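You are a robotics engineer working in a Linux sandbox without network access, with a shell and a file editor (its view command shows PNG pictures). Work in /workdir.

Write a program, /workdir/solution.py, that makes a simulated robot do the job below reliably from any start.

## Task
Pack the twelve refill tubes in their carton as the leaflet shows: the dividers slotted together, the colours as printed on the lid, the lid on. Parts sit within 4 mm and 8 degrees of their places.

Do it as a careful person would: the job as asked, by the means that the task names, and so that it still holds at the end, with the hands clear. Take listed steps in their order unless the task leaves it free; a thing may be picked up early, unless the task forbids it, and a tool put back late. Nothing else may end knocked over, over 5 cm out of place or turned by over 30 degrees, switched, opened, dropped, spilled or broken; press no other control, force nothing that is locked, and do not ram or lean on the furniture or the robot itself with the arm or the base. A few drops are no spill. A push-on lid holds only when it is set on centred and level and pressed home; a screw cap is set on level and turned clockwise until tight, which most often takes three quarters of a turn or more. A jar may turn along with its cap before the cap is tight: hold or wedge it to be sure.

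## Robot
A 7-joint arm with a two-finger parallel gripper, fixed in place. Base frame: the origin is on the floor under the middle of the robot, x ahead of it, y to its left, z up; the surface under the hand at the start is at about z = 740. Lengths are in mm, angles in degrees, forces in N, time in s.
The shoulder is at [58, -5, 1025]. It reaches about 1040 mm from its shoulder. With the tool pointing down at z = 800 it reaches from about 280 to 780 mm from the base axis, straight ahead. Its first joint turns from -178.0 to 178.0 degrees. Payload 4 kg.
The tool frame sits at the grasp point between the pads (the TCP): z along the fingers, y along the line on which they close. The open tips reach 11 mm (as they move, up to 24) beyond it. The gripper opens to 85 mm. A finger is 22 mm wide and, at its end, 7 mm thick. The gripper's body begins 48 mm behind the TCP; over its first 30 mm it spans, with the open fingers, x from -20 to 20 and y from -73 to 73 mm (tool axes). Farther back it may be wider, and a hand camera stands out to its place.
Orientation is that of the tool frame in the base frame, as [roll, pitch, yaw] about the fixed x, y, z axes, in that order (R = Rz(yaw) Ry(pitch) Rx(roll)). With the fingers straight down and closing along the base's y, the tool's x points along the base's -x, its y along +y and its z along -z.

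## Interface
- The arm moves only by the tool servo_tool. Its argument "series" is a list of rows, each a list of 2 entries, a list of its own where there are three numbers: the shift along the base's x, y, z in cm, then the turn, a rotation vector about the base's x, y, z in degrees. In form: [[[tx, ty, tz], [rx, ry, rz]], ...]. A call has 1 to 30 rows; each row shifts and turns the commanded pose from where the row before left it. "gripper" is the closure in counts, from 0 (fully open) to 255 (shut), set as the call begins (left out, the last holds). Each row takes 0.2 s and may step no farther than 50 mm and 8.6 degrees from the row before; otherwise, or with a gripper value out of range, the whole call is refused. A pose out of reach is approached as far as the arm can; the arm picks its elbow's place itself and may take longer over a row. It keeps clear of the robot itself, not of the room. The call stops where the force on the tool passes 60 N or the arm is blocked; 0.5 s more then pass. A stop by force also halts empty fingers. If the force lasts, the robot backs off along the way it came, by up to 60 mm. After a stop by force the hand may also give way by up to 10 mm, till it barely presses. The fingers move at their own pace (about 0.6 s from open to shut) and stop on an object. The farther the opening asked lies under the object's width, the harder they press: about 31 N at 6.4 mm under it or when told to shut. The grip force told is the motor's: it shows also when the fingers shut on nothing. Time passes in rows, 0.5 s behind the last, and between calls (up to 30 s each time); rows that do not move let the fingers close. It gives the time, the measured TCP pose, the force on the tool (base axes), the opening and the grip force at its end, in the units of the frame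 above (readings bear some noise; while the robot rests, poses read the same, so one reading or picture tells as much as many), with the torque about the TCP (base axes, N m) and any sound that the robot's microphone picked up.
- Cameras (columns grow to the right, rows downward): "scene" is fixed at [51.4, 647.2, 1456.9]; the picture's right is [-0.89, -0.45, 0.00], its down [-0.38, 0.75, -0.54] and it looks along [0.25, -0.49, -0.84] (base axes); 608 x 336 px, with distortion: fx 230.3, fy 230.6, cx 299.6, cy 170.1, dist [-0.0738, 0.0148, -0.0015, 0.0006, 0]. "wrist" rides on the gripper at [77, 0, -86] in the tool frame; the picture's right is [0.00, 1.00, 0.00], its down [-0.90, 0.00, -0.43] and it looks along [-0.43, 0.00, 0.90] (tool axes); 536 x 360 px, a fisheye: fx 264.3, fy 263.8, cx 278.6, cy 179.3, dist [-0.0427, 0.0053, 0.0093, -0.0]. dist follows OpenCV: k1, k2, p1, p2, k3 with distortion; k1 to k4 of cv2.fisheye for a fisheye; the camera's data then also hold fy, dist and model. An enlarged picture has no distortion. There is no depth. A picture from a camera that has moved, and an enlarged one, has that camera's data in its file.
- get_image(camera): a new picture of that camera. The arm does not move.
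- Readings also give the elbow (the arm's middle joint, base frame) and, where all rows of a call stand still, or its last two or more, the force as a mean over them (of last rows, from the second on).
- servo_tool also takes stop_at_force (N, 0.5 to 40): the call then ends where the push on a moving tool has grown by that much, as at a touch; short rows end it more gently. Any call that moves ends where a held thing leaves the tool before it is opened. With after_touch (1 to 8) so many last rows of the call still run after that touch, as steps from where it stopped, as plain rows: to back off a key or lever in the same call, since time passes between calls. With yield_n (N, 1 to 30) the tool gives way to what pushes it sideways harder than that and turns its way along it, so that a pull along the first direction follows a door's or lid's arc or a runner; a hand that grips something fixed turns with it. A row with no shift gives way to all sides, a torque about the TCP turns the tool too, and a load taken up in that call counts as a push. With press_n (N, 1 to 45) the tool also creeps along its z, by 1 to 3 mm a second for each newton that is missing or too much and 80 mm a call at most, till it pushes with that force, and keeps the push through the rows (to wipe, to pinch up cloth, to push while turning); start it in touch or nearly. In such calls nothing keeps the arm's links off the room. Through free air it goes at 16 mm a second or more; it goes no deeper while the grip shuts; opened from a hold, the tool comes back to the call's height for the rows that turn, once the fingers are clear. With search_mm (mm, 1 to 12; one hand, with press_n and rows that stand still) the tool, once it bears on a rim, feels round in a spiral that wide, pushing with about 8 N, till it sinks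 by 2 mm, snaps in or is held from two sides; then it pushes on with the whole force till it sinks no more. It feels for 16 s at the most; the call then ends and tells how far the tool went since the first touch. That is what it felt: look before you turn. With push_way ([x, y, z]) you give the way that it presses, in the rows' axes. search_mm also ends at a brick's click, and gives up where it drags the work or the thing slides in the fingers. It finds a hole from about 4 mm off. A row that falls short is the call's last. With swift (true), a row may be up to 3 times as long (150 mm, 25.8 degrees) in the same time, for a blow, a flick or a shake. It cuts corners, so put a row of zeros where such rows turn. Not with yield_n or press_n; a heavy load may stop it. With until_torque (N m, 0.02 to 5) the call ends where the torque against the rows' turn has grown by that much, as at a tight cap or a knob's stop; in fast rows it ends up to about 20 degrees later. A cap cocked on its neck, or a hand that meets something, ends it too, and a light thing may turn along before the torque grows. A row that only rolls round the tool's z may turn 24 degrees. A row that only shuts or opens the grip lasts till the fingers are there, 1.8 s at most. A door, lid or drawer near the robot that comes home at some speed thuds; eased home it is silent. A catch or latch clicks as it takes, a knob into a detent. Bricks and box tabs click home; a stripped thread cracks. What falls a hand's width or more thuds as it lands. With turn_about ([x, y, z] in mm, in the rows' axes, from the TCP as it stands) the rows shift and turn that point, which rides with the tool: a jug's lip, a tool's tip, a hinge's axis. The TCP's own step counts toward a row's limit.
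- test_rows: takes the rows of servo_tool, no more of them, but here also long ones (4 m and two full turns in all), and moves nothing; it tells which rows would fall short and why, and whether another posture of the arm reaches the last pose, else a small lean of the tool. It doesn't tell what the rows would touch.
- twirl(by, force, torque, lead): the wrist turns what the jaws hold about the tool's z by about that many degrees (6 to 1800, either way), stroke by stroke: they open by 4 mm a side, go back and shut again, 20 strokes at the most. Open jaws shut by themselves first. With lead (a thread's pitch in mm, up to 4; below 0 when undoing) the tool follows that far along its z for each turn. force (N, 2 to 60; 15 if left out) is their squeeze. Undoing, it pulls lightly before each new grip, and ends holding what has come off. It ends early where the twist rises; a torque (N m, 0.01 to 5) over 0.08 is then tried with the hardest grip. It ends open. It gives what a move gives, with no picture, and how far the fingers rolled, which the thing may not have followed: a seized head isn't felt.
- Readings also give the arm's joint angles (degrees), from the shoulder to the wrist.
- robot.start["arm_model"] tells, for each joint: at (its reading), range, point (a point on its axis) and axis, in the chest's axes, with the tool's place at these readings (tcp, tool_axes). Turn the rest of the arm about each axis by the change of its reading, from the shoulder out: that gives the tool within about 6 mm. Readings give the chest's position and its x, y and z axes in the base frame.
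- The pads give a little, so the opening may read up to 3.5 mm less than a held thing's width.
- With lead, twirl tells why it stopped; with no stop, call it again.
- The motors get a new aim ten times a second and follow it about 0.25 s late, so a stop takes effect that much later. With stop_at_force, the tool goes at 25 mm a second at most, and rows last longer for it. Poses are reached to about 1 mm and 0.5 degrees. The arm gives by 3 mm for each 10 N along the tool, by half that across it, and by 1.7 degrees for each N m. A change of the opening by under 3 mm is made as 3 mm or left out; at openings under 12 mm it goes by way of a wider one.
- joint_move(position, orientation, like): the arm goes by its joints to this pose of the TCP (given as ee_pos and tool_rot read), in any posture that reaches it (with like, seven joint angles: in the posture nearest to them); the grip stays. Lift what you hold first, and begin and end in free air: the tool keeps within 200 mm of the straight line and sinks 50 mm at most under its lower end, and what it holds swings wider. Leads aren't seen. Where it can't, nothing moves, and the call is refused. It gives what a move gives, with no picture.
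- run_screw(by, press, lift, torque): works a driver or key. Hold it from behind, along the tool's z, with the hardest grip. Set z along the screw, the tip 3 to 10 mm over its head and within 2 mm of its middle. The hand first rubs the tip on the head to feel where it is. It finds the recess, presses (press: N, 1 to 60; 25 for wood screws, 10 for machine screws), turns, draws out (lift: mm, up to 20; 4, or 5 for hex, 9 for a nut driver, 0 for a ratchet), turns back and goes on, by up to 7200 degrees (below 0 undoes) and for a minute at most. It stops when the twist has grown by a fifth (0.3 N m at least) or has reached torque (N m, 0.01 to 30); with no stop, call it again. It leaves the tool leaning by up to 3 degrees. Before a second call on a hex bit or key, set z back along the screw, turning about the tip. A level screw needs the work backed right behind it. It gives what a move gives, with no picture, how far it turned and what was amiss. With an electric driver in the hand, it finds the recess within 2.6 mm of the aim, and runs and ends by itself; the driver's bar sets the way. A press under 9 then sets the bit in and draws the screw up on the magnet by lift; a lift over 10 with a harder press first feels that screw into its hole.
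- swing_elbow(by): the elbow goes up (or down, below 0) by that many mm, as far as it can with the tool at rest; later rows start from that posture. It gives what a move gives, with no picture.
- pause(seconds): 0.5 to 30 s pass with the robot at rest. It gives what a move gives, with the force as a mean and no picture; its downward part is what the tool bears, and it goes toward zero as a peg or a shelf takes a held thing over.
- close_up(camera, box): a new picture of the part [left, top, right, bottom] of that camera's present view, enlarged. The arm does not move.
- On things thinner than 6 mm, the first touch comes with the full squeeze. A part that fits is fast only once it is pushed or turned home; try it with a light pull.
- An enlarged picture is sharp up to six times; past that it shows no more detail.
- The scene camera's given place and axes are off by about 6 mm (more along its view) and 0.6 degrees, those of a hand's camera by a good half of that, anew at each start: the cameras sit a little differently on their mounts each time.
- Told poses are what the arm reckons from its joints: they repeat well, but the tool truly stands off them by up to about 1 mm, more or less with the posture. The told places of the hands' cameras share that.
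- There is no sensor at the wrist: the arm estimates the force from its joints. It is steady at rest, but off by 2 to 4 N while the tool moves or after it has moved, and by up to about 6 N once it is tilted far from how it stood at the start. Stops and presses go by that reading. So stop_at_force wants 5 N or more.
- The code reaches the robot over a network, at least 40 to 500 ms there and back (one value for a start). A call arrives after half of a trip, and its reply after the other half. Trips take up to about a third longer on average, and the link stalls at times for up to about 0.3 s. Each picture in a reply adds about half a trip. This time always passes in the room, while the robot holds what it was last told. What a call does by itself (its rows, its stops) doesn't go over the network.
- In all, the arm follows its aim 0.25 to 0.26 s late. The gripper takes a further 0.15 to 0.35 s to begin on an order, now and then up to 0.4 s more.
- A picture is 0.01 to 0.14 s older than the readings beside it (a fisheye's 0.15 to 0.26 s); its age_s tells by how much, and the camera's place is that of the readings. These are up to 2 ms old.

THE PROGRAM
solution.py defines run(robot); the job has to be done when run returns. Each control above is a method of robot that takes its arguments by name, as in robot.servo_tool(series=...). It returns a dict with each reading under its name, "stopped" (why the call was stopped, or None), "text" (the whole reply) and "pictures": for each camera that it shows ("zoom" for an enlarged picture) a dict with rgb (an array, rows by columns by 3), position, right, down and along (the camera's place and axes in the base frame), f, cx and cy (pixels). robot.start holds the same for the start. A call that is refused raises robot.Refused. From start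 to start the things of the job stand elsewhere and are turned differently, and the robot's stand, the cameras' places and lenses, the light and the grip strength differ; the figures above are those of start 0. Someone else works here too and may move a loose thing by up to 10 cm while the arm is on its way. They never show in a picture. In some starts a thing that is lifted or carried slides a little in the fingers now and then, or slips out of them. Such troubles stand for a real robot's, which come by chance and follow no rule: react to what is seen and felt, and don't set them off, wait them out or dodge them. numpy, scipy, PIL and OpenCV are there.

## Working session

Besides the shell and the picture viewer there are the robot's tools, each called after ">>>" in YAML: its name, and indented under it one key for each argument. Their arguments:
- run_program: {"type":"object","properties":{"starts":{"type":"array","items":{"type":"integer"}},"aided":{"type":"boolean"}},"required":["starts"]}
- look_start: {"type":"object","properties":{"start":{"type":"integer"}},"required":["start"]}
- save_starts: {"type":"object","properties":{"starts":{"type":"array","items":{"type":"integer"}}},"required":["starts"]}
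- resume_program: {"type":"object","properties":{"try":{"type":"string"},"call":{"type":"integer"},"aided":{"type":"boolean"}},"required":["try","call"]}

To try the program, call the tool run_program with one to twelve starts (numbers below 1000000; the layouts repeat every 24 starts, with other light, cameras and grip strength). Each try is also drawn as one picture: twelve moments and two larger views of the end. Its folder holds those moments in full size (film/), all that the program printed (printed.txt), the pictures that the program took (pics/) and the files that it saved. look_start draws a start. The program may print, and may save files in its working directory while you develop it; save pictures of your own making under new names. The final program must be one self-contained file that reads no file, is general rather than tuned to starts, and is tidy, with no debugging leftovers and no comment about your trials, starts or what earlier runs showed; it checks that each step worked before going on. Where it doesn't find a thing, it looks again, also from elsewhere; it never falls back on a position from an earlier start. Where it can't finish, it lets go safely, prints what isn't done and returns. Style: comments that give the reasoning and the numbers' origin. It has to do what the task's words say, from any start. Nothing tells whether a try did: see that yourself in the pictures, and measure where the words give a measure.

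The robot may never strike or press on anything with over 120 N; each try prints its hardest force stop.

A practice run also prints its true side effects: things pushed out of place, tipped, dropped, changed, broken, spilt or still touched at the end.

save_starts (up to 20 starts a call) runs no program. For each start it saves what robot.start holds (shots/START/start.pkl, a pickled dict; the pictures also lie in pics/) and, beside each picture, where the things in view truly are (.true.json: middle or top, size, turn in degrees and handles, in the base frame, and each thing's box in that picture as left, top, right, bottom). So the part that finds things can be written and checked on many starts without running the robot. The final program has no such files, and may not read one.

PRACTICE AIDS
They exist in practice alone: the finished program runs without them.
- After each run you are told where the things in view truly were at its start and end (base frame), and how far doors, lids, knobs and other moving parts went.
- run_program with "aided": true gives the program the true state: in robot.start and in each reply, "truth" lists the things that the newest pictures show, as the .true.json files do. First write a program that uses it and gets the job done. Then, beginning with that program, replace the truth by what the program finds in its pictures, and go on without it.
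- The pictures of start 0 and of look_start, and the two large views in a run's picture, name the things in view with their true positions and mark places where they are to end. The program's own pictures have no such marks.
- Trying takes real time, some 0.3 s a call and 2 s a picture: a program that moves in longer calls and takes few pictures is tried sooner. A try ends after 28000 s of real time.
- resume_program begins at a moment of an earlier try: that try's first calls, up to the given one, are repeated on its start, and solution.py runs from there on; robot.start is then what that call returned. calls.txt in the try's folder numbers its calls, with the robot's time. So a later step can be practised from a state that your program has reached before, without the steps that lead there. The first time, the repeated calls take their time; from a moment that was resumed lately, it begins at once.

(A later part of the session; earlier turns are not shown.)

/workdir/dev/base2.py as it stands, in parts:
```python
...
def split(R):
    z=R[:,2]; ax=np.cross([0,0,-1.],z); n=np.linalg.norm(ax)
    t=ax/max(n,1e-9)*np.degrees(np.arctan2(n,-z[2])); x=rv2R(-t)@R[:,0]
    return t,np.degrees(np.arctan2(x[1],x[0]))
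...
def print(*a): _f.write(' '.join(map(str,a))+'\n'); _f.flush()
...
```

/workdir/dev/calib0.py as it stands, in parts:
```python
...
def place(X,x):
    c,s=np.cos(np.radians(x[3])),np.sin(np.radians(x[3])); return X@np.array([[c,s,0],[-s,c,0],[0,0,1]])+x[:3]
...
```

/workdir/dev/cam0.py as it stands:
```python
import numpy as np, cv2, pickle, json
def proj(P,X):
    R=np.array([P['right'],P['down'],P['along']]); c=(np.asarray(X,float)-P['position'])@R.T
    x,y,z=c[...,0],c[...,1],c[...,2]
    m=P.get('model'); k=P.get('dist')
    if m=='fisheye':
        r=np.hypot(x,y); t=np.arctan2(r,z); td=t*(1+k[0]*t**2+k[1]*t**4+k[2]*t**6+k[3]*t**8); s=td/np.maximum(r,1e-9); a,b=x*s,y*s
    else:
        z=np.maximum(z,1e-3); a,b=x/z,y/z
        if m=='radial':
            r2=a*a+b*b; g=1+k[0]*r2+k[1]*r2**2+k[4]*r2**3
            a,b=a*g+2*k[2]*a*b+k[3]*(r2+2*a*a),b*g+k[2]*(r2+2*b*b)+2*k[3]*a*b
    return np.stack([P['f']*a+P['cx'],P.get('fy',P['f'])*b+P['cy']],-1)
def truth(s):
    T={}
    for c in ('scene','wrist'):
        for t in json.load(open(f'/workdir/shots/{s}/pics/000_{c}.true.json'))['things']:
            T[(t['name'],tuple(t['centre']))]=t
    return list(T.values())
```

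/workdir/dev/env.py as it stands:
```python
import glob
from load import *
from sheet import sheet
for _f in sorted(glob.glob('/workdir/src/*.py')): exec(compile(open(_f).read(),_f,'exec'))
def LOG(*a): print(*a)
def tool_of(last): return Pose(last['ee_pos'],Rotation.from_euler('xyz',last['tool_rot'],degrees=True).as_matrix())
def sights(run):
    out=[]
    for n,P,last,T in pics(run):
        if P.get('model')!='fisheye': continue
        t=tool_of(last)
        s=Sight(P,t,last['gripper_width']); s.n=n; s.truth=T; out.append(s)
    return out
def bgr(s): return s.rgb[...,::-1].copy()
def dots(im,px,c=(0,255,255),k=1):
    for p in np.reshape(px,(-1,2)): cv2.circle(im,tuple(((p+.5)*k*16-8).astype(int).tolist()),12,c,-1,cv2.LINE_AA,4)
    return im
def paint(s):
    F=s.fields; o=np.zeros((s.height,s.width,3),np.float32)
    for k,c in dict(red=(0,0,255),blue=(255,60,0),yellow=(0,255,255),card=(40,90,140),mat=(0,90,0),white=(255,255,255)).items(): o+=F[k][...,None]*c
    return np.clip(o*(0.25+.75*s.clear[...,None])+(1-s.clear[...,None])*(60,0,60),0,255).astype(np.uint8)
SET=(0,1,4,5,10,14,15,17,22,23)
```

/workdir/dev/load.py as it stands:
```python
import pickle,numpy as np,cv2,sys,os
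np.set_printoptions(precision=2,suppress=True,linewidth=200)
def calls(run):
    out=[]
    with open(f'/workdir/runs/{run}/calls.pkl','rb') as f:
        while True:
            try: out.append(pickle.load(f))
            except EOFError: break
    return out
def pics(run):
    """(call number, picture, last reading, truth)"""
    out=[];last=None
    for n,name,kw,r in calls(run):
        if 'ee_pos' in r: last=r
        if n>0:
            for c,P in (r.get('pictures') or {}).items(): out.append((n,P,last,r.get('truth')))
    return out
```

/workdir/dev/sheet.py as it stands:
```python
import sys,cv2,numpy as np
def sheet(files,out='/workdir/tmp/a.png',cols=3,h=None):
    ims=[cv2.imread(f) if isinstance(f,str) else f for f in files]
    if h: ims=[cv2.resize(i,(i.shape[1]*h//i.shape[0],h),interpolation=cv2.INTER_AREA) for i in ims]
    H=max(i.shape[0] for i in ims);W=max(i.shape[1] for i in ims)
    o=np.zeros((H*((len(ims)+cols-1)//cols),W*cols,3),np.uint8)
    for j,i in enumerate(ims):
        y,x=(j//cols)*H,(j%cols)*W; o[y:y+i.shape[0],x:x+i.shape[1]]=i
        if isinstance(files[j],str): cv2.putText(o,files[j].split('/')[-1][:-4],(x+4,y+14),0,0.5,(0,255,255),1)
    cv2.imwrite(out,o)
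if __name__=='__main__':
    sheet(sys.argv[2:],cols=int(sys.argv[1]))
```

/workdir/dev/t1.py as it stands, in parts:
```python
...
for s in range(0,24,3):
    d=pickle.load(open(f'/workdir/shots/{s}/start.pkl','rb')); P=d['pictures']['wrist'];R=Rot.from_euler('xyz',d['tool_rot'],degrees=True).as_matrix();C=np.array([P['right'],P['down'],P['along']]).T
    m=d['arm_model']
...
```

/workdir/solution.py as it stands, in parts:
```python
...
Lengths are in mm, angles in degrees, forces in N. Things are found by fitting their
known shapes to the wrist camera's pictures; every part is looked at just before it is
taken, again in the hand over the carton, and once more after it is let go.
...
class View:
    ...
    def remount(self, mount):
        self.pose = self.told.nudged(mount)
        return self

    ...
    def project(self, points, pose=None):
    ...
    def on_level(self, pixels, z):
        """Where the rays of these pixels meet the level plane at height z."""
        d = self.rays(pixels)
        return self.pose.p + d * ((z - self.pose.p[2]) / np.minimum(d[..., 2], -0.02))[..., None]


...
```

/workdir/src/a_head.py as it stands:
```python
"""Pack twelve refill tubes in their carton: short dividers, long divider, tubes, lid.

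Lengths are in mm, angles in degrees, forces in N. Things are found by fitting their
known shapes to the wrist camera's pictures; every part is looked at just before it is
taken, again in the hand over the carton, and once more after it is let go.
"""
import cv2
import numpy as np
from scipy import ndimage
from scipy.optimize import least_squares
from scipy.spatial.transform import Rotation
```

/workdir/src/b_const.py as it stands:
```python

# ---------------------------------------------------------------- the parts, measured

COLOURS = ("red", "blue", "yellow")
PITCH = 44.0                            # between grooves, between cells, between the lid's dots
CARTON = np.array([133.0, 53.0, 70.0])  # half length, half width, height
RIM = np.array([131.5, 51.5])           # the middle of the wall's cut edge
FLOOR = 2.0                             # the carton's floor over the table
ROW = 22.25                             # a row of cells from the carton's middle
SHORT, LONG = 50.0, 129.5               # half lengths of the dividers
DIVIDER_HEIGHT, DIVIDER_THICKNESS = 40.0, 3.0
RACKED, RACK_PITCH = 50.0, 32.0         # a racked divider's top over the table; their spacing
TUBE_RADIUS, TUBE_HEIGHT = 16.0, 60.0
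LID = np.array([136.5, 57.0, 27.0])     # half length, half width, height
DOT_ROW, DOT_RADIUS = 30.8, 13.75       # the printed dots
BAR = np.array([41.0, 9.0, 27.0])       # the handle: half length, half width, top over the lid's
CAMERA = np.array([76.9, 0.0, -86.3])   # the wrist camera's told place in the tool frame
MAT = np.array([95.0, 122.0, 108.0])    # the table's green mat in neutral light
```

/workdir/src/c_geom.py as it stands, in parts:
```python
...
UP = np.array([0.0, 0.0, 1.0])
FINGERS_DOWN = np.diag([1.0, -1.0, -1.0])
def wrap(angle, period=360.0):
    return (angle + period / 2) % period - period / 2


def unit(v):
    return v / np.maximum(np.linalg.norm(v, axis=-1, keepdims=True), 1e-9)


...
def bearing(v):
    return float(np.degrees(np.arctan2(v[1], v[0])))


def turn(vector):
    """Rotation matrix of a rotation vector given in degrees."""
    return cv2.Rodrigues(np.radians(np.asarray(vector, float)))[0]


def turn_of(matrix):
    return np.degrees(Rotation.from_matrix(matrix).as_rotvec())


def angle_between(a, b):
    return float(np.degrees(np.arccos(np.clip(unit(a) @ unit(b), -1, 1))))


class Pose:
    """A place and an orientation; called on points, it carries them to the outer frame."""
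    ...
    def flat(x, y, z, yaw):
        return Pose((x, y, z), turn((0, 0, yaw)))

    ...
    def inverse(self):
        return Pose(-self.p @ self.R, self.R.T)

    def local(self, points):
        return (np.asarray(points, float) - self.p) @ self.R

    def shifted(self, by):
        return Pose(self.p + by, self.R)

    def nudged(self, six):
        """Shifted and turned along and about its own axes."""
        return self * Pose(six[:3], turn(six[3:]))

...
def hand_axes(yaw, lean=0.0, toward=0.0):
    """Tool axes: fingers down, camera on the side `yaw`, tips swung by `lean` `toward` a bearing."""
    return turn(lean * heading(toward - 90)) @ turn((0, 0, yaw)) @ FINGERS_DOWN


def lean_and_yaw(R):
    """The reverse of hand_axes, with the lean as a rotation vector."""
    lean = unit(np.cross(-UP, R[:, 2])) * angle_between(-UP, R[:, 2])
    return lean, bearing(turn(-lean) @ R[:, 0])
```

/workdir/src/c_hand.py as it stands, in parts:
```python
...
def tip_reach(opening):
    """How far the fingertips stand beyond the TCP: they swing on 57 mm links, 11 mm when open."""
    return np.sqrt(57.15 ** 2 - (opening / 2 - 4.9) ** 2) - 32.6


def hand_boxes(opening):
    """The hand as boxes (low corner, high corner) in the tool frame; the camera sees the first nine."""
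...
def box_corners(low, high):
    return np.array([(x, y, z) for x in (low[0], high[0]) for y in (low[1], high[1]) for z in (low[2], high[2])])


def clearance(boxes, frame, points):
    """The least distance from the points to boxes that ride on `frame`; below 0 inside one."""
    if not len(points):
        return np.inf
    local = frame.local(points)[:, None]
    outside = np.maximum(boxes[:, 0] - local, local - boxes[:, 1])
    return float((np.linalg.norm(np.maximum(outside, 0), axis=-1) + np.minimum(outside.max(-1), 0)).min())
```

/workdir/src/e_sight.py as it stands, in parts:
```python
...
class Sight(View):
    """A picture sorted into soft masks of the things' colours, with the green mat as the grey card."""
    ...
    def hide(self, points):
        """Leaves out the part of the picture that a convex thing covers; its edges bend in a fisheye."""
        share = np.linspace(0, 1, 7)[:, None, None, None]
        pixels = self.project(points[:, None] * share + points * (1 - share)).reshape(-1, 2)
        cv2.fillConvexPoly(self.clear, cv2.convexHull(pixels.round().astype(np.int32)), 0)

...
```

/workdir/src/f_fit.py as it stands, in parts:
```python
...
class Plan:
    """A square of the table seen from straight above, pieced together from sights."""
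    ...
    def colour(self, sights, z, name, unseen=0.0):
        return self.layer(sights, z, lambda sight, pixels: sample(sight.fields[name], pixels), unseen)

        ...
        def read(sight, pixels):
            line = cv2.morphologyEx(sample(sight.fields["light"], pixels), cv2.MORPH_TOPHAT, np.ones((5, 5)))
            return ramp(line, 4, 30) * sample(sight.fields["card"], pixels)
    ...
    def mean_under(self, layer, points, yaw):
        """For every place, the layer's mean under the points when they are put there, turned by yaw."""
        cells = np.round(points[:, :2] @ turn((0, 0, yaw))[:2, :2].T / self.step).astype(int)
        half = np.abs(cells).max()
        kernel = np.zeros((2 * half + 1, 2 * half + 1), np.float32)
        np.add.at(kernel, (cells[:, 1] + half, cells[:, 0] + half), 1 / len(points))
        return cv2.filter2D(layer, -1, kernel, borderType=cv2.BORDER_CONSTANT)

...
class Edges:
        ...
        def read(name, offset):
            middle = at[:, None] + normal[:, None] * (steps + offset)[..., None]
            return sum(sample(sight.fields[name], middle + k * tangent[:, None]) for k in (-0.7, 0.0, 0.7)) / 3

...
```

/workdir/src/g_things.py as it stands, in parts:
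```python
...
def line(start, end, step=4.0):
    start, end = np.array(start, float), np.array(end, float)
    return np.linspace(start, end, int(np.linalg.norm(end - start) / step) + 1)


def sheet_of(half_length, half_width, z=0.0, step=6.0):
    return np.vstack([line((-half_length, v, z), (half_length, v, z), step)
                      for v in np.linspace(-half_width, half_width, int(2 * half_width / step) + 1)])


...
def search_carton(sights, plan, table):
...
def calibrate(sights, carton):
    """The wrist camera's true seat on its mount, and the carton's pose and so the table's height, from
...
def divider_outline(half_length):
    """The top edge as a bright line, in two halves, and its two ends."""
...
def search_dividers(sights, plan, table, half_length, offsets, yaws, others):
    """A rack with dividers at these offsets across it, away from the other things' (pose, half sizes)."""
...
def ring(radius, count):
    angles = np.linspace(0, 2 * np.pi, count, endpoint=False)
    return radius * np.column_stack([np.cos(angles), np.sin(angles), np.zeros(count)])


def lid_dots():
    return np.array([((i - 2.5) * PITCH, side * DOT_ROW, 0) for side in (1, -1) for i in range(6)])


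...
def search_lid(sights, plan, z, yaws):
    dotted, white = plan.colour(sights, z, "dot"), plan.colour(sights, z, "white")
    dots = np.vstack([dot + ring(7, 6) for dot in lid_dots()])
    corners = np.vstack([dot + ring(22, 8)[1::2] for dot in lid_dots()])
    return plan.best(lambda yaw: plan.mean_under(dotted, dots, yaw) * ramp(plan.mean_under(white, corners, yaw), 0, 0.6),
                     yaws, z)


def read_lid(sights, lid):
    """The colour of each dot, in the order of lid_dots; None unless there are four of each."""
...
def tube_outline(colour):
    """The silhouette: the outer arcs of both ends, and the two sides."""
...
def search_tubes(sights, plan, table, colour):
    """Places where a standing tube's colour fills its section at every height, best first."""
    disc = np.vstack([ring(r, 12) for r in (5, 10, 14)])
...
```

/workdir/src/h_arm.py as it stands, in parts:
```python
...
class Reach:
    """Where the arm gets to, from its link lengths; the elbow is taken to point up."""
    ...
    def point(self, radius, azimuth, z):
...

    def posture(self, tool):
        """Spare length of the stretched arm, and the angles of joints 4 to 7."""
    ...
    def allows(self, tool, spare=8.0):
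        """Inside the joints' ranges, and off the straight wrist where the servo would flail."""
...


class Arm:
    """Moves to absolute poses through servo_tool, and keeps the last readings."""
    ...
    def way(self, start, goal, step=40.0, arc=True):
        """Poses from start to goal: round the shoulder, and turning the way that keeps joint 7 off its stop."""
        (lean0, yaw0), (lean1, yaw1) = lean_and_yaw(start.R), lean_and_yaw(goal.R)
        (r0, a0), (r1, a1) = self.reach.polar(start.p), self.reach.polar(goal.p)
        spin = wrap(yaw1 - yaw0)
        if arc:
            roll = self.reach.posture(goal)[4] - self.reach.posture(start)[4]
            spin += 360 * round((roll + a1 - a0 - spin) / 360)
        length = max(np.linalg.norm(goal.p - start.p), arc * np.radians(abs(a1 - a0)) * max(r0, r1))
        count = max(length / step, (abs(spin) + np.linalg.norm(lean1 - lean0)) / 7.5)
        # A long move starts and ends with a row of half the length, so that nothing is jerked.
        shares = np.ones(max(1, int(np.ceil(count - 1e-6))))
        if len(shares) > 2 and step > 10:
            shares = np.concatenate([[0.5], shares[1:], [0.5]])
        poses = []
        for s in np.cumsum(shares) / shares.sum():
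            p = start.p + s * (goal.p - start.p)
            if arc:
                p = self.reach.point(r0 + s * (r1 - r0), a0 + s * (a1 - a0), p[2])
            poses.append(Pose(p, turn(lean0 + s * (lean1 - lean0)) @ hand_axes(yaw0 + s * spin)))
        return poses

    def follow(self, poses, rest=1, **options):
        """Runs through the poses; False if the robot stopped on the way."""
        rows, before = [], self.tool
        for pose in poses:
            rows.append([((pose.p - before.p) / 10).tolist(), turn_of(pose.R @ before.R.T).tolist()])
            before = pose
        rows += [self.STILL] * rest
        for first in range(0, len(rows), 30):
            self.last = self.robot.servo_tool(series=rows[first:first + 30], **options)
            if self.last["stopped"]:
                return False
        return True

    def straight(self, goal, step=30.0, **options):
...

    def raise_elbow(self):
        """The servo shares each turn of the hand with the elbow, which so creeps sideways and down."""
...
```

```bash
cd /workdir && cat >> src/b_const.py <<'E'
LEAFLET = np.array([210.0, 297.0, 27.0])  # an A3 sheet: half width, slant height, lean back in degrees
E
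cat >> src/g_things.py <<'E'


def search_leaflet(sights, plan, table, facing):
    """The foot of the white sheet: x along it, y away from the robot."""
    white = plan.colour(sights, table, "white")
    half = LEAFLET[0]
    paper, before = sheet_of(half, 6) + (0, 12, 0), sheet_of(half, 6) - (0, 12, 0)
    beside = np.vstack([sheet_of(12, 6) + (s * (half + 20), 6, 0) for s in (-1, 1)])
    return plan.best(lambda yaw: plan.mean_under(white, paper, yaw) - plan.mean_under(white, before, yaw)
                     - 0.5 * plan.mean_under(white, beside, yaw), facing - 90 + np.arange(-70, 70, 2.0), table)
E
cat > src/i_parts.py <<'E'


# ---------------------------------------------------------------- the parts as things to handle

def rectangle(half_length, half_width, z, step=4.0):
    corners = [(-half_length, -half_width, z), (half_length, -half_width, z),
               (half_length, half_width, z), (-half_length, half_width, z)]
    return np.vstack([line(corners[i - 1], corners[i], step) for i in range(4)])


def nearest_turn(pose, before):
    """Of a pose and its half turn, the one nearer to how the thing stood before."""
    return pose if abs(wrap(pose.yaw - before.yaw)) < 90 else pose.nudged([0, 0, 0, 0, 0, 180])


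def pinch(at, opening, yaw, lean, across=0.0):
    """The tool pose, in a part's frame, with the fingertips' middle `at` a point; the hand leans by
    `lean` about the line it closes on, and by `across` about its x."""
    axes = hand_axes(yaw, lean, yaw) @ turn((across, 0, 0))
    return Pose(np.asarray(at, float) - axes[:, 2] * tip_reach(opening), axes)


class Part:
    """`pose` is where it was last seen (None if that is unknown), `place` where it belongs in the carton."""
    pose = place = None
    packed = False


class Divider(Part):
    width, spread, release = DIVIDER_THICKNESS, 17.0, 12.0

    def __init__(self, half_length, pose):
        self.half_length, self.pose = half_length, pose
        self.name = "short divider" if half_length == SHORT else "long divider"
        self.outline = divider_outline(half_length)
        self.body = np.array([[(-half_length, -1.5, -DIVIDER_HEIGHT), (half_length, 1.5, 0)]])
        self.shape = np.vstack([rectangle(half_length, 1.5, z) for z in (0, -15, -30)])

    def grips(self):
        """The long one is held between two slots, so that the fingers come down in a cell."""
        spots = (0, -20, 20) if self.half_length == SHORT else (-PITCH / 2, PITCH / 2, -1.5 * PITCH, 1.5 * PITCH)
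        for x, yaw, lean, across in product(spots, (0, 180), (0, -8, 8, -16, 16, -24, 24, -32, 32, -40, 40),
                                            (0, -3, 3, -6, 6, -9, 9)):
            grip = pinch((x, 0, abs(lean) / 10 - 17), self.width, yaw, lean, across)
            yield 0.2 * abs(lean) + 4 * abs(across) + 0.15 * abs(x), grip

    def turns(self):
        return (0, 180)


class Tube(Part):
    width, spread, release = 2 * TUBE_RADIUS, 48.0, 37.5
    DEPTH = 11.0

    def __init__(self, colour, pose=None):
        self.colour, self.pose = colour, pose
        self.name = colour + " tube"
        self.outline = tube_outline(colour)
        self.body = np.array([[(-16, -16, -TUBE_HEIGHT / 2), (16, 16, TUBE_HEIGHT / 2)]])
        self.shape = np.vstack([ring(TUBE_RADIUS, 32) + UP * z for z in (30, 18, 6, -6, -18)] + [ring(8, 8) + UP * 30])

    def grips(self):
        """By the cap only: in the carton there is no room for fingers between the tubes."""
        for yaw, lean in product(range(0, 360, 10), (0, 10, 20, 30, 40, 50)):
            yield 0.3 * lean, pinch((0, 0, TUBE_HEIGHT / 2 - self.DEPTH), self.width, yaw, lean)

    def turns(self):
        return range(0, 360, 10)


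class Lid(Part):
    name = "lid"
    width, spread, release = 2 * BAR[1], 40.0, 34.0

    def __init__(self, pose, colours):
        self.pose, self.colours = pose, colours
        self.outline = lid_outline
        self.body = np.array([[(-LID[0], -LID[1], -LID[2]), (LID[0], LID[1], 0)]])
        self.shape = np.vstack([sheet_of(*LID[:2], 0, 8), sheet_of(*BAR[:2], BAR[2], 4)])

    def grips(self):
        for x, yaw, lean, across in product((0, -20, 20), (0, 180), (0, -10, 10, -20, 20, -30, 30, -40, 40),
                                            (0, -7, 7, -14, 14, -21, 21, -28, 28, -35, 35)):
            grip = pinch((x, 0, BAR[2] - 15), self.width, yaw, lean, across)
            yield 0.2 * abs(lean) + 0.6 * abs(across) + 0.2 * abs(x), grip

    def turns(self):
        """Either way round only if the print reads the same both ways."""
        return (0, 180) if self.colours == self.colours[::-1] else (0,)


CARTON_SHAPE = np.vstack([rectangle(RIM[0] + d, RIM[1] + d, CARTON[2], 3) for d in (-1, 1.5)]
                         + [rectangle(*RIM, z, 6) for z in (58, 45, 30)]
                         + [line((-130, v, FLOOR + DIVIDER_HEIGHT), (130, v, FLOOR + DIVIDER_HEIGHT)) for v in (-43, 43)])
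LEAFLET_SHAPE = (sheet_of(LEAFLET[0] + 5, LEAFLET[1] / 2, 0, 12) + (0, LEAFLET[1] / 2, 0)) @ turn((90 - LEAFLET[2], 0, 0)).T
E
sed -i 's/^import cv2/from itertools import product\n\nimport cv2/' src/a_head.py
cat >> src/h_arm.py <<'E'

    def grip(self, opening):
        """Counts for an opening, from the gripper's own readings; 0 shuts it with the full squeeze."""
        counts = np.interp(opening, (0, 2.9, 18.0, 33.3, 42.8, 85.1), (255, 245, 200, 155, 128, 0))
        self.last = self.robot.servo_tool(series=[self.STILL], gripper=int(round(counts)))
E
cat > src/j_bench.py <<'E'


# ---------------------------------------------------------------- what is on the table, and ways between

class Trouble(Exception):
    """A step did not work; the message tells what was seen or felt."""


class Bench:
    """What is known of the table, and the poses and ways that keep the hand clear of it."""

    def __init__(self, reach, table):
        self.reach, self.table = reach, table
        self.carton = self.leaflet = self.lid = self.long = None
        self.shorts, self.tubes = [], []

    @property
    def parts(self):
        return self.shorts + [part for part in (self.long, self.lid) if part] + self.tubes

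    def where(self, part):
        return self.carton * part.place if part.packed else part.pose

    def obstacles(self, without=None):
        clouds = [self.where(part)(part.shape) for part in self.parts if part is not without and self.where(part)]
        clouds += [pose(shape) for pose, shape in ((self.carton, CARTON_SHAPE), (self.leaflet, LEAFLET_SHAPE)) if pose]
        return np.vstack(clouds + [np.zeros((0, 3))])

    @staticmethod
    def lowest(boxes, frame):
        """The height of the lowest corner of boxes that ride on a frame."""
        return float(frame.p[2] + np.minimum(boxes[:, 0] * frame.R[2], boxes[:, 1] * frame.R[2]).sum(1).min())

    def room(self, tool, opening, points):
        """The gap between the hand and the points or the table."""
        boxes = hand_boxes(opening)
        near = points[np.linalg.norm(points - tool((0, 0, -90)), axis=1) < 200]
        return min(clearance(boxes, tool, near), self.lowest(boxes, tool) - self.table + 3)

    def raised(self, tool, opening, part=None, grip=None):
        """The pose straight above at which the hand and its load pass 18 mm over the carton's rim."""
        low = self.lowest(hand_boxes(opening), tool)
        if part:
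            low = min(low, self.lowest(part.body, tool * grip.inverse()))
        return tool.shifted(UP * (self.table + CARTON[2] + 18 - low))

    def strain(self, *tools):
        """A cost for postures near the arm's limits, infinite beyond them."""
        cost = 0.0
        for tool in tools:
            if not self.reach.allows(tool):
                return np.inf
            spare, _, twist, bend, roll = self.reach.posture(tool)
            cost = max(cost, (roll / 105) ** 4 + (twist / 70) ** 4 + 0.15 * max(25 - spare, 0) + 0.3 * max(25 - bend, 0))
        return cost

    def takes(self, part):
        """The ways to take a part, as (cost, tool pose in the part's frame), the best first."""
        points = self.obstacles(part)
        found = []
        for cost, grip in sorted(part.grips(), key=lambda option: option[0]):
            if found and cost > min(c for c, _ in found) + 25:
                break
            tool = part.pose * grip
            above = self.raised(tool, part.width, part, grip)
            cost += self.strain(tool, above)
            if np.isfinite(cost):
                gap = min(self.room(pose, part.spread, points) for pose in (tool, above))
                if gap > 0.5:
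                    found.append((cost + 1.5 * max(7 - gap, 0), grip))
        return sorted(found, key=lambda option: option[0])

    def put(self, part, grip, target, turns):
        """The best way to set a held part on its target, as (cost, turn of the part, height over the target
        at which the fingers still have room to open)."""
        points = self.obstacles(part)
        points = points[np.linalg.norm(points - target.p - UP * 90, axis=1) < 260]
        best = (np.inf, None, None)
        tools = [target.nudged([0, 0, 0, 0, 0, angle]) * grip for angle in turns]
        costs = [self.strain(tool, self.raised(tool, part.width, part, grip)) for tool in tools]
        for cost, angle, tool in sorted(zip(costs, turns, tools), key=lambda option: option[0]):
            for short_of in np.arange(0, 23.0):
                if cost + 0.5 * short_of >= best[0]:
                    break
                if self.room(tool.shifted(UP * short_of), part.release, points) > 1.0:
                    best = (cost + 0.5 * short_of, angle, short_of)
        return best

    def plan(self, part):
        """The grip that serves best for both taking the part and putting it in its place."""
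        best, target = (np.inf, None), self.carton * part.place
        puts = {}
        for cost, grip in self.takes(part):
            if cost >= best[0]:
                break
            # A round part is put the same way whichever side it is held from.
            key = round(grip.R[2, 2], 3) if isinstance(part, Tube) else id(grip)
            if key not in puts:
                puts[key] = self.put(part, grip, target, part.turns())[0]
            best = min(best, (cost + puts[key], grip), key=lambda option: option[0])
        return best
E
cat > dev/t6.py <<'E'
from env import *
import time
from cam0 import truth
def bench_of(s):
    st=pickle.load(open(f'/workdir/shots/{s}/start.pkl','rb')); B=Bench(Reach(st),740)
    for t in truth(s):
        P=Pose.flat(*t['centre'],t['yaw'])
        if 'carton'in t['name'] and 'lid' not in t['name']: P.p[2]=740; B.carton=P
        elif 'short' in t['name']: P.p[2]=790; B.shorts.append(Divider(SHORT,P))
        elif 'long' in t['name']: P.p[2]=790; B.long=Divider(LONG,P)
        elif 'refill' in t['name']: B.tubes.append(Tube(t['name'].split()[0],P))
    return B
def desc(B,part,grip):
    if grip is None: return 'NONE'
    T=part.pose*grip; l,y=lean_and_yaw(T.R); c,a,d=B.put(part,grip,B.carton*part.place,part.turns())
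    return 'l%d/%d x%d r%d d%d'%(np.linalg.norm(l),round(np.degrees(np.arcsin(T.R[2,1]))),grip((0,0,24))[0],B.reach.posture(T)[4],d)
for s in map(int,sys.argv[1:]):
    B=bench_of(s); t0=time.time(); o=[]
    for k,p in enumerate(B.shorts):
        p.place=Pose.flat((k-2)*44,0,42,90); c,g=B.plan(p); o.append('%.0f %s'%(c,desc(B,p,g))); p.packed=True
    if B.long: p=B.long; p.place=Pose.flat(0,0,42,0); c,g=B.plan(p); o.append('L %.0f %s'%(c,desc(B,p,g))); p.packed=True
    print(s,' | '.join(o),round(time.time()-t0,1)); o=[]
    for k,p in enumerate(B.tubes):
        p.place=Pose(((k%6-2.5)*44,22.25*(1-2*(k//6)),32)); c,g=B.plan(p); o.append('%.0f %s'%(c,desc(B,p,g))); p.packed=True
    print('   ',' | '.join(o),round(time.time()-t0,1))
E
cd dev; (python3 t6.py 0 1 4 > /tmp/o1 &  python3 t6.py 17 22 23 > /tmp/o2; wait); cat /tmp/o1 /tmp/o2
```

```text
0 0 l0/0 x0 r-16 d0 | 0 l0/0 x0 r-12 d0 | 0 l0/0 x0 r-9 d0 | 0 l0/0 x0 r-5 d0 | 0 l0/0 x0 r-1 d0 | L 4 l0/0 x-22 r55 d0 1.0
    7 l0/0 x0 r-4 d13 | 3 l0/0 x0 r-3 d5 | 10 l29/0 x0 r-4 d0 | 3 l0/0 x0 r4 d5 | 3 l0/0 x0 r-2 d5 | 7 l0/0 x0 r1 d13 | 7 l0/0 x0 r-3 d13 | 3 l0/0 x0 r4 d5 | 3 l0/0 x0 r0 d5 22.1
1 4 l15/0 x0 r-70 d0 | 2 l7/0 x0 r-63 d0 | 0 l0/0 x0 r-56 d0 | 0 l0/0 x0 r-54 d0 | 0 l0/0 x0 r-53 d0 | L 8 l15/0 x22 r61 d0 1.1
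    11 l9/0 x0 r3 d15 | 3 l9/0 x0 r0 d0 | 3 l0/0 x0 r1 d5 | 3 l9/0 x0 r0 d0 | 3 l9/0 x0 r-3 d0 | 7 l0/0 x0 r-4 d13 | 7 l0/0 x0 r1 d13 | 3 l0/0 x0 r0 d5 | 3 l0/0 x0 r-1 d5 19.8
4 0 l0/0 x0 r-45 d0 | 0 l0/0 x0 r-43 d0 | 0 l0/0 x0 r-40 d0 | 0 l0/0 x0 r-38 d0 | 0 l0/0 x0 r-36 d0 | L 4 l0/0 x22 r49 d0 1.3
    7 l0/0 x0 r4 d13 | 11 l29/0 x0 r2 d0 | 3 l0/0 x0 r0 d5 | 3 l0/0 x0 r4 d5 | 3 l0/0 x0 r-4 d5 | 7 l0/0 x0 r-1 d13 | 7 l0/0 x0 r-9 d13 | 3 l0/0 x0 r4 d5 | 3 l0/0 x0 r3 d5 21.5
17 0 l0/0 x0 r-43 d0 | 0 l0/0 x0 r-40 d0 | 0 l0/0 x0 r-38 d0 | 0 l0/0 x0 r-36 d0 | 4 l7/0 x0 r-42 d0 | L 3 l0/0 x22 r56 d0 1.6
    11 l9/0 x0 r0 d15 | 3 l0/0 x0 r-3 d5 | 3 l0/0 x0 r4 d5 | 3 l0/0 x0 r2 d5 | 4 l0/0 x0 r-1 d5 | 11 l9/0 x0 r65 d15 | 7 l0/0 x0 r-1 d13 | 3 l0/0 x0 r1 d5 | 3 l0/0 x0 r4 d5 27.7
22 0 l0/0 x0 r-29 d0 | 0 l0/0 x0 r-26 d0 | 0 l0/0 x0 r-23 d0 | 0 l0/0 x0 r-20 d0 | 0 l0/0 x0 r-17 d0 | L 4 l0/0 x-22 r65 d0 1.3
    11 l9/0 x0 r8 d15 | 3 l0/0 x0 r-2 d5 | 3 l0/0 x0 r-3 d5 | 3 l0/0 x0 r4 d5 | 3 l0/0 x0 r0 d5 | 7 l0/0 x0 r-2 d13 | 7 l0/0 x0 r0 d13 | 3 l0/0 x0 r0 d5 | 3 l0/0 x0 r-4 d5 22.9
23 35 l32/-5 x0 r-93 d0 | 14 l40/0 x19 r83 d0 | 4 l15/0 x0 r-83 d0 | 0 l0/0 x0 r-70 d0 | 0 l0/0 x0 r-69 d0 | L 9 l24/0 x22 r43 d0 1.1
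    13 l9/0 x0 r111 d15 | 3 l9/0 x0 r-4 d0 | 3 l0/0 x0 r4 d5 | 3 l0/0 x0 r2 d5 | 3 l0/0 x0 r-2 d5 | 7 l0/0 x0 r0 d13 | 11 l9/0 x0 r1 d15 | 3 l0/0 x0 r-1 d5 | 3 l0/0 x0 r-2 d5 16.5
```

```bash
cd /workdir && python3 - <<'E'
p='/workdir/src/j_bench.py'; s=open(p).read()
a=s.index("    def takes(self, part):"); b=s.index("    def put(self")
s=s[:a]+s[b:]
a=s.index("    def plan(self, part):")
s=s[:a]+'''    def plan(self, part, target):
        """The grip (a tool pose in the part's frame) that serves best both to take the part and to put
        it on its target, as (cost, grip)."""
        options = []
        for cost, grip in part.grips():
            tool = part.pose * grip
            if self.reach.allows(tool):
                above = self.raised(tool, part.width, part, grip)
                options.append((cost + self.strain(tool, above, self.viewpoint(part, grip)), grip, tool, above))
        points, best, puts = self.obstacles(part), (np.inf, None), {}
        for cost, grip, tool, above in sorted(options, key=lambda option: option[0]):
            if cost >= best[0]:
                break
            # A round part is put the same way whichever side it is held from.
            key = round(grip.R[2, 2], 3) if isinstance(part, Tube) else id(grip)
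            if key not in puts:
                puts[key] = self.put(part, grip, target)[0]
            if cost + puts[key] < best[0]:
                gap = min(self.room(pose, part.spread, points) for pose in (tool, above))
                cost += puts[key] + 1.5 * max(7 - gap, 0)
                if gap > 0.5 and cost < best[0]:
                    best = (cost, grip)
        return best

    def viewpoint(self, part, grip):
        """Straight over the grip, and high enough for the camera to see the part's ends."""
        return self.raised(part.pose * grip, part.spread).shifted(UP * part.look_from)
'''
s=s.replace("def put(self, part, grip, target, turns):","def put(self, part, grip, target):").replace("        best = (np.inf, None, None)\n","        best, turns = (np.inf, None, None), part.turns()\n")
open(p,'w').write(s)
p='/workdir/src/i_parts.py'; s=open(p).read()
s=s.replace("    packed = False\n","    packed = False\n    look_from = 10.0\n")
s=s.replace("""        self.outline = divider_outline(half_length)
""","""        self.look_from = 10.0 if half_length == SHORT else 60.0
        self.outline = divider_outline(half_length)
""")
s=s.replace("""    width, spread, release = 2 * BAR[1], 40.0, 34.0
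""","""    width, spread, release = 2 * BAR[1], 40.0, 34.0
    look_from = 25.0
""")
open(p,'w').write(s)
p='/workdir/src/c_geom.py'; s=open(p).read()
a=s.index("def lean_and_yaw")
s=s[:a]+'''def lean_and_yaw(R):
    """The reverse of hand_axes, with the lean as a rotation vector that turns along with the yaw."""
    lean = unit(np.cross(-UP, R[:, 2])) * angle_between(-UP, R[:, 2])
    yaw = bearing(turn(-lean) @ R[:, 0])
    return lean @ turn((0, 0, yaw)), yaw
'''
open(p,'w').write(s)
p='/workdir/src/h_arm.py'; s=open(p).read()
s=s.replace("poses.append(Pose(p, turn(lean0 + s * (lean1 - lean0)) @ hand_axes(yaw0 + s * spin)))","poses.append(Pose(p, turn((0, 0, yaw0 + s * spin)) @ turn(lean0 + s * (lean1 - lean0)) @ FINGERS_DOWN))")
s=s.replace("""            roll = self.reach.posture(goal)[4] - self.reach.posture(start)[4]
""","""            now = self.last["joint angles"][6]
            roll = self.reach.posture(goal)[4] - now - wrap(self.reach.posture(start)[4] - now)
""")
s=s.replace('''        """Runs through the poses; False if the robot stopped on the way."""''','''        """Runs through the poses; False if the robot stopped or fell short on the way."""''')
s=s.replace("""            if self.last["stopped"]:
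                return False
""","""            if self.last["stopped"] or np.linalg.norm(self.tool.p - poses[min(first + 29, len(poses) - 1)].p) > 6:
                return False
""")
open(p,'w').write(s)
E
cat > src/k_job.py <<'E'


# ---------------------------------------------------------------- the job

def apart(a, b):
    """How far two poses of a long thing differ: 1 degree counts as 2 mm."""
    return float(np.linalg.norm(a.p - b.p) + 2 * np.linalg.norm(turn_of(a.R @ b.R.T)))


class Packer:
    def __init__(self, robot):
        self.robot, self.arm = robot, Arm(robot)
        self.reach = self.arm.reach
        self.bench = Bench(self.reach, 740.0)
        self.mount, self.mat = np.zeros(6), None
        self.held = self.grip = None

    # ---- moving

    def travel(self, goal):
        """Up, across and down to the goal; drawn in toward the robot where the leaflet is in the way."""
        bench, arm = self.bench, self.arm
        opening, points = arm.opening, bench.obstacles(self.held)

        def lifted(pose):
            return max(pose, bench.raised(pose, opening, self.held, self.grip), key=lambda p: p.p[2])

        def drawn_in(pose, by):
            radius, azimuth = self.reach.polar(pose.p)
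            return Pose(self.reach.point(max(radius - by, min(radius, 420)), azimuth, pose.p[2]), pose.R)

        def gap(pose):
            load = clearance(self.held.body, pose * self.grip.inverse(), points[points[:, 2] > bench.table + 72]) if self.held else np.inf
            return min(bench.room(pose, opening, points), load)

        for _ in range(3):
            start, end = lifted(arm.tool), lifted(goal)
            wanted = min(15.0, gap(start), gap(end))
            ways = []
            for by in (0, 50, 100, 170, 250):
                a, b = drawn_in(start, by), drawn_in(end, by)
                across = [lifted(pose) for pose in arm.way(a, b)]
                if by:
                    across = arm.way(start, a, arc=False) + across + arm.way(b, end, arc=False)
                fault = (sum(not self.reach.allows(pose, 3) for pose in across)
                         + max(wanted - 1 - min(gap(pose) for pose in across), 0))
                ways.append((fault, across))
                if not fault:
                    break
            fault, poses = min(ways, key=lambda way: way[0])
            if fault: LOG('way fault', fault, len(ways))
            if start.p[2] > arm.tool.p[2] + 1:
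                poses = arm.way(arm.tool, start, arc=False) + poses
            if end.p[2] > goal.p[2] + 1:
                poses += arm.way(end, goal, arc=False)
            arrived = arm.follow(poses)
            arm.raise_elbow()
            if arrived:
                return
        raise Trouble("the arm did not get through: " + str(arm.last["stopped"] or "out of reach"))

    def lower(self, goal, force=8.0):
        """Lines up over the goal and feels its way down; gives how far above the goal it ended."""
        arm = self.arm
        arm.straight(Pose((*goal.p[:2], arm.tool.p[2]), goal.R))
        arm.straight(goal, step=4.0, stop_at_force=force)
        return arm.tool.p[2] - goal.p[2]

    def rise(self):
        arm = self.arm
        arm.straight(self.bench.raised(arm.tool, arm.opening, self.held, self.grip), step=15.0)

    # ---- looking

    def look(self):
        picture = self.robot.get_image(camera="wrist")["pictures"]["wrist"]
        sight = Sight(picture, self.arm.tool, self.arm.opening, self.mat).remount(self.mount)
        self.mat = sight.mat
        return sight

    def look_down(self, radius, azimuth):
        """A view from 320 mm over the table; the lean undoes the camera's 25 degree slant, more so far out."""
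        lean = np.interp(radius, (380, 540), (15, 35))
        self.travel(Pose(self.reach.point(radius, azimuth, self.bench.table + 320), hand_axes(azimuth, lean, azimuth)))
        return self.look()

    def work_azimuth(self):
        """Which way the red and blue things lie in the scene camera's picture."""
        scene = Sight(self.robot.start["pictures"]["scene"])
        on_mat = cv2.blur(scene.fields["mat"], (25, 25)) > 0.3
        rows, columns = np.nonzero(on_mat & (np.maximum(scene.fields["red"], scene.fields["blue"]) > 0.7))
        polar = np.array([self.reach.polar(p) for p in scene.on_level(np.column_stack([columns, rows]), self.bench.table + 30)])
        near = [azimuth for radius, azimuth in polar if 300 < radius < 950 and abs(azimuth) < 110]
        return float(np.median(near)) + 10 if len(near) > 20 else self.reach.polar(self.arm.tool.p)[1]

    def survey(self):
        bench = self.bench
        first = self.work_azimuth()
        for azimuth in np.clip(first + np.array([0, 40, -40, 80, -80]), -100, 100):
            sights = [self.look_down(540, azimuth)]
            carton, score = search_carton(sights, Plan(self.reach.point(600, azimuth, 0), 450, 2.5), bench.table)
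            carton, share, count = fit(sights, carton_outline, carton)
            LOG('carton', carton, score, share, count)
            if score > 0.35 and share.mean() > 0.4:
                break
        else:
            raise Trouble("the carton was not found")
        radius, azimuth = self.reach.polar(carton.p)
        for r, by in ((540, 35), (380, 38), (380, 0), (380, -38), (540, -35)):
            sights.append(self.look_down(r, azimuth + by))
        plan = Plan(self.reach.point(600, azimuth, 0), 600, 2.5)
        bench.leaflet, score = search_leaflet(sights, Plan(self.reach.point(700, azimuth, 0), 450, 4.0), bench.table, azimuth)
        LOG('leaflet', bench.leaflet, score)
        bench.carton = carton = fit(sights, carton_outline, search_carton(sights, Plan(carton.p, 260, 2.5), bench.table)[0])[0]
        close = []
        for yaw, lean, back in ((-80, 0, 30), (0, 20, 50), (80, 0, 30)):
            self.travel(Pose(self.reach.point(min(radius, 640) - back, azimuth, bench.table + 185), hand_axes(azimuth + yaw, lean, azimuth)))
            close.append(self.look())
        self.mount, bench.carton = calibrate(sights + close, carton)
        bench.table = bench.carton.p[2]
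        sights = [sight.remount(self.mount) for sight in sights + close]
        LOG('mount', self.mount, bench.carton, fit(sights, carton_outline, bench.carton)[1:])
        lid, score = search_lid(sights, plan, bench.table + LID[2], np.arange(0, 180, 4))
        lid, share, count = fit(sights, lid_outline, lid)
        bench.lid = Lid(lid, read_lid(sights, lid))
        LOG('lid', lid, score, share.mean(), bench.lid.colours)
        others = [(bench.carton, CARTON), (lid, LID)]
        offsets = RACK_PITCH * np.arange(-2, 3)
        rack, score = search_dividers(sights, plan, bench.table, SHORT, offsets, np.arange(0, 180, 4), others)
        bench.shorts = [Divider(SHORT, fit(sights, divider_outline(SHORT), rack.nudged([0, v, 0, 0, 0, 0]), FLAT, (4, 2))[0]) for v in offsets]
        LOG('rack', rack, score)
        rack, score = search_dividers(sights, plan, bench.table, LONG, [0], np.arange(0, 180, 2), others + [(rack, (50, 70))])
        bench.long = Divider(LONG, fit(sights, divider_outline(LONG), rack, FLAT, (4, 2))[0])
        LOG('long', rack, score)
        bench.tubes = [Tube(colour) for colour in COLOURS for _ in range(4)]
        self.note_tubes(sights, plan)

    def note_tubes(self, sights, plan):
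        """Brings the loose tubes up to date where the sights show the plan's square."""
        bench = self.bench
        for colour in COLOURS:
            found = []
            for pose in search_tubes(sights, plan, bench.table, colour):
                if any((np.abs(thing.local(pose.p)[:2]) < half[:2]).all() for thing, half in ((bench.carton, CARTON), (bench.lid.pose, LID))):
                    continue
                pose, share, count = fit(sights, tube_outline(colour), pose, UPRIGHT, (5, 2))
                LOG(colour, pose.p, share, count)
                if share[0] > 0.45 and count.sum() > 15:
                    found.append(pose)
            loose = [tube for tube in bench.tubes if tube.colour == colour and not tube.packed and tube is not self.held]
            for tube in loose:
                match = [pose for pose in found if tube.pose and np.linalg.norm(pose.p - tube.pose.p) < 20]
                if match:
                    tube.pose = match[0]
                    found = [pose for pose in found if pose not in match]
            for tube, pose in zip([tube for tube in loose if not tube.pose], found):
                tube.pose = pose

    # ---- taking and putting

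    def take(self, part):
        bench, arm = self.bench, self.arm
        for _ in range(4):
            cost, grip = bench.plan(part, bench.carton * part.place)
            LOG('TAKE', part.name, part.pose, cost, grip)
            if grip is None:
                raise Trouble(f"no way to take the {part.name}")
            if abs(arm.opening - part.spread) > 3:
                arm.grip(part.spread)
            self.travel(bench.viewpoint(part, grip))
            sight = self.look()
            pose, share, count = fit([sight], part.outline, part.pose, UPRIGHT if isinstance(part, Tube) else FLAT, (10, 4, 2))
            LOG('seen', pose.p - part.pose.p, wrap(pose.yaw - part.pose.yaw), share, count)
            moved, part.pose = apart(pose, part.pose), pose
            if moved < 6:
                break
        short = self.lower(part.pose * grip)
        if short > 3:
            raise Trouble(f"the fingers touched something {short:.0f} mm early")
        arm.grip(max(part.width - 7, 0))
        self.held, self.grip = part, part.pose.inverse() * arm.tool
        self.rise()

    def put(self, part):
        bench, arm = self.bench, self.arm
        cost, angle, short_of = bench.put(part, self.grip, bench.carton * part.place)
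        LOG('PUT', part.name, cost, angle, short_of)
        place = part.place.nudged([0, 0, 0, 0, 0, angle])
        above = bench.raised(bench.carton * place * self.grip, part.width, part, self.grip)
        if part is bench.lid:
            side = min((above.shifted(bench.carton.R[:, 1] * v + above.R[:, 0] * (50, 50, 0) + UP * 20) for v in (-150, 150)), key=lambda p: self.reach.polar(p.p)[0])
            self.travel(side)
        else:
            self.travel(above)
        sight = self.look()
        believed = arm.tool * self.grip.inverse()
        seen, share, count = fit([sight], part.outline, believed, FREE, (8, 4, 2))
        LOG('in hand', believed.local(seen.p), turn_of(believed.R.T @ seen.R), share, count)
        sight.hide(believed(box_corners(*part.body[0])))
        carton, share, count = fit([sight], carton_outline, bench.carton, FLAT, (6, 3, 2))
        LOG('carton', carton.p - bench.carton.p, wrap(carton.yaw - bench.carton.yaw), share, count)
        bench.carton = carton
        if part is bench.lid:
            self.grip = seen.inverse() * arm.tool
            self.travel(bench.raised(carton * place * self.grip, part.width, part, self.grip))
        short = self.lower((carton * place * self.grip).shifted(UP * (short_of - 1)))
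        LOG('short', short)
        if part is bench.lid:
            arm.straight(arm.tool.shifted(-UP * (short + 8)), step=2.0, stop_at_force=25)
        arm.grip(part.release)
        self.held = self.grip = None
        part.packed, part.place = True, place
        self.rise()
        sight = self.look()
        seen, share, count = fit([sight], part.outline, carton * place, FREE if part is bench.lid else UPRIGHT if isinstance(part, Tube) else FLAT, (6, 3, 2))
        LOG('placed', carton.local(seen.p) - place.p, turn_of((carton * place).R.T @ seen.R), share, count)

    def pack(self):
        self.survey()
        bench = self.bench
        top = FLOOR + DIVIDER_HEIGHT
        for k, divider in enumerate(bench.shorts):
            divider.place = Pose.flat((k - 2) * PITCH, 0, top, 90)
        bench.long.place = Pose.flat(0, 0, top, 0)
        bench.lid.place = Pose.flat(0, 0, CARTON[2] + 2, 0)
        for part in bench.shorts + [bench.long]:
            self.take(part)
            self.put(part)
        for dot, colour in zip(lid_dots(), bench.lid.colours):
            tube = min((t for t in bench.tubes if t.colour == colour and t.pose and not t.packed), key=lambda t: self.reach.polar(t.pose.p)[0])
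            tube.place = Pose((dot[0], np.sign(dot[1]) * ROW, FLOOR + TUBE_HEIGHT / 2))
            self.take(tube)
            self.put(tube)
        self.take(bench.lid)
        self.put(bench.lid)


def run(robot):
    packer = Packer(robot)
    try:
        packer.pack()
    except Trouble as trouble:
        print("Not done:", trouble)
E
cat > dev/build.sh <<'E'
cd /workdir && cat src/*.py dev/rec.py > solution.py && python3 -m py_compile solution.py && echo built
E
sh dev/build.sh; cd dev; python3 -c "
from env import *
class R: pass
for s in range(24):
    r=R(); r.start=pickle.load(open(f'/workdir/shots/{s}/start.pkl','rb')); P=Packer(r)
    from cam0 import truth
    c=[t for t in truth(s) if t['name']=='tube carton'][0]
    print(s,round(P.work_azimuth()-P.reach.polar(c['centre'])[1]),end='; ')
print()
o=[]
for s in SET:
    S=sights(f'010_start{s}')[:3]; a=bearing(S[1].pose.p); K=Reach(calls(f'010_start{s}')[0][3])
    L,sc=search_leaflet(S,Plan(K.point(700,a,0),450,4.0),740,a); print(s,round(sc,2),end='; ')
    o.append(dots(bgr(S[1]),S[1].project(L(LEAFLET_SHAPE[::3])),(0,0,255)))
sheet(o[:9])
"
```

```text
built
0 -17; 1 5; 2 -18; 3 -35; 4 -17; 5 -20; 6 -22; 7 -9; 8 -15; 9 -14; 10 -22; 11 -17; 12 -2; 13 -9; 14 -12; 15 -19; 16 -24; 17 -18; 18 -14; 19 2; 20 -28; 21 -17; 22 -9; 23 -12; 
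0 0.94; 1 0.95; 4 0.97; 5 0.94; 10 0.98; 14 0.97; 15 0.95; 17 0.92; 22 0.97; 23 0.88; 
```

View /workdir/tmp/a.png

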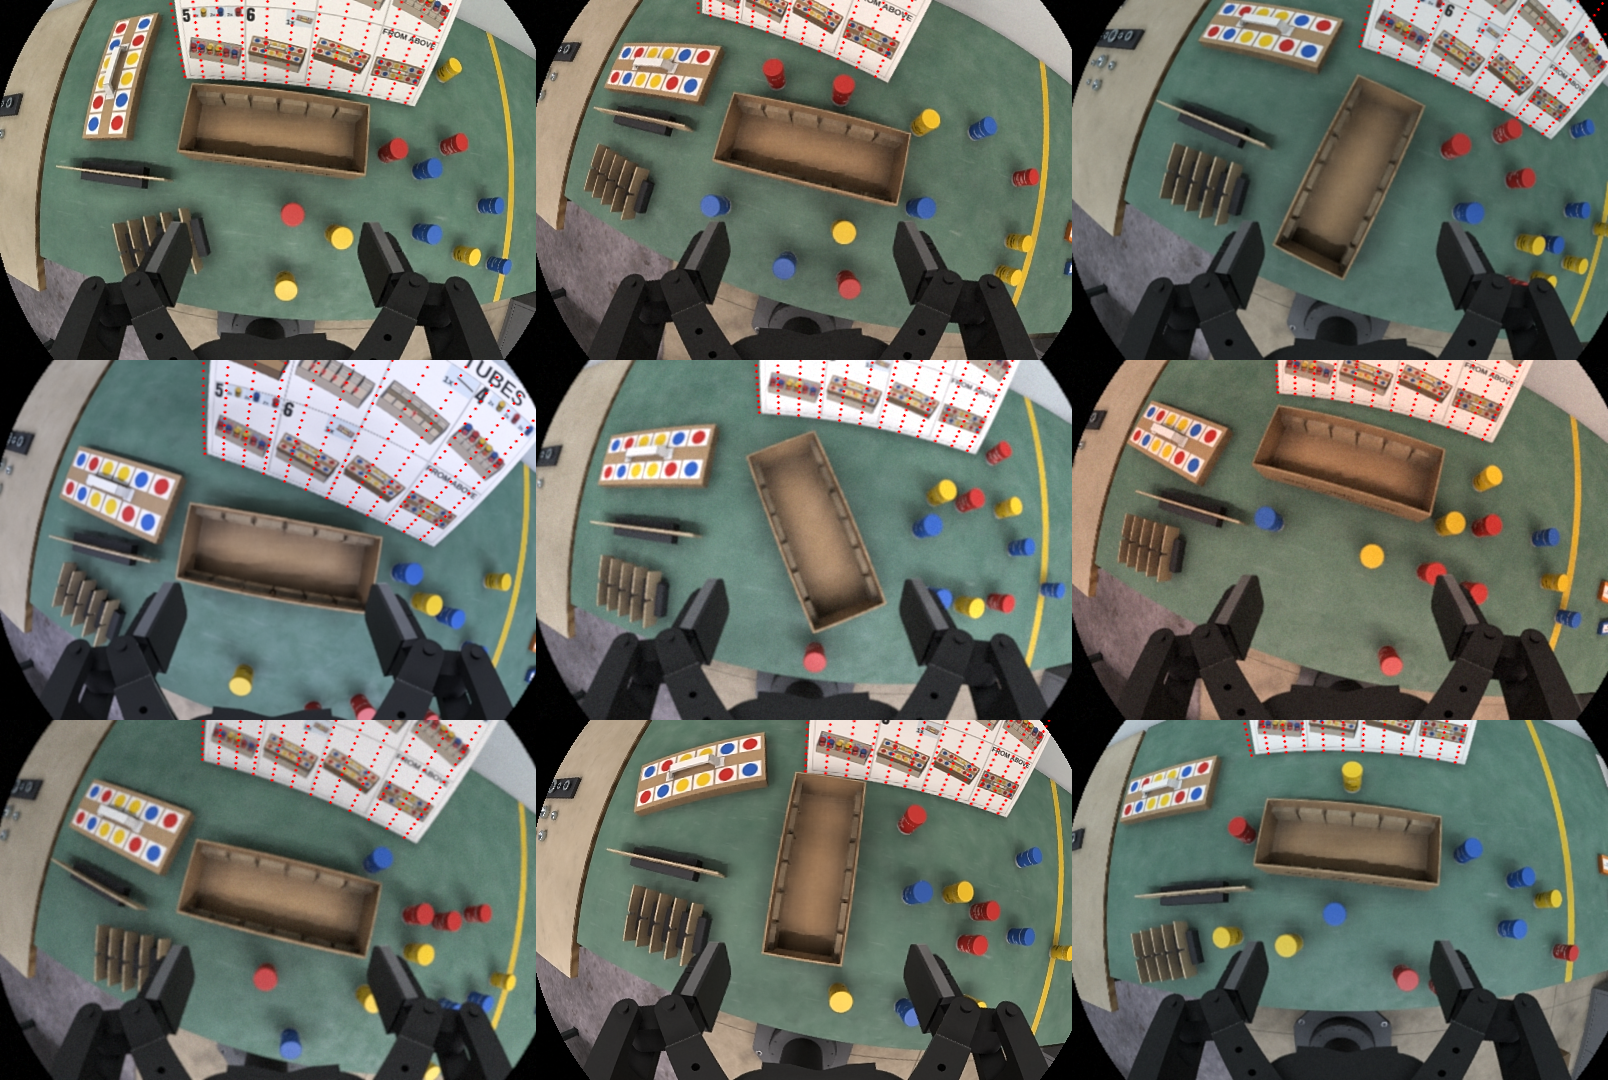

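```bash
cd /workdir && sed -i 's/return float(np.median(near)) + 10 if/return float(np.percentile(near, (2, 98)).mean()) if/' src/k_job.py && sh dev/build.sh; cd dev; python3 -c "
from env import *
class R: pass
for s in range(24):
    r=R(); r.start=pickle.load(open(f'/workdir/shots/{s}/start.pkl','rb')); P=Packer(r)
    from cam0 import truth
    c=[t for t in truth(s) if t['name']=='tube carton'][0]
    print(s,round(P.work_azimuth()-P.reach.polar(c['centre'])[1]),end='; ')
"
```

```text
built
0 -27; 1 -12; 2 -33; 3 -41; 4 -20; 5 -26; 6 -28; 7 -16; 8 -14; 9 -24; 10 -22; 11 -12; 12 -13; 13 -17; 14 -21; 15 -33; 16 -18; 17 -17; 18 -19; 19 -21; 20 -25; 21 -22; 22 -17; 23 -26; 
```

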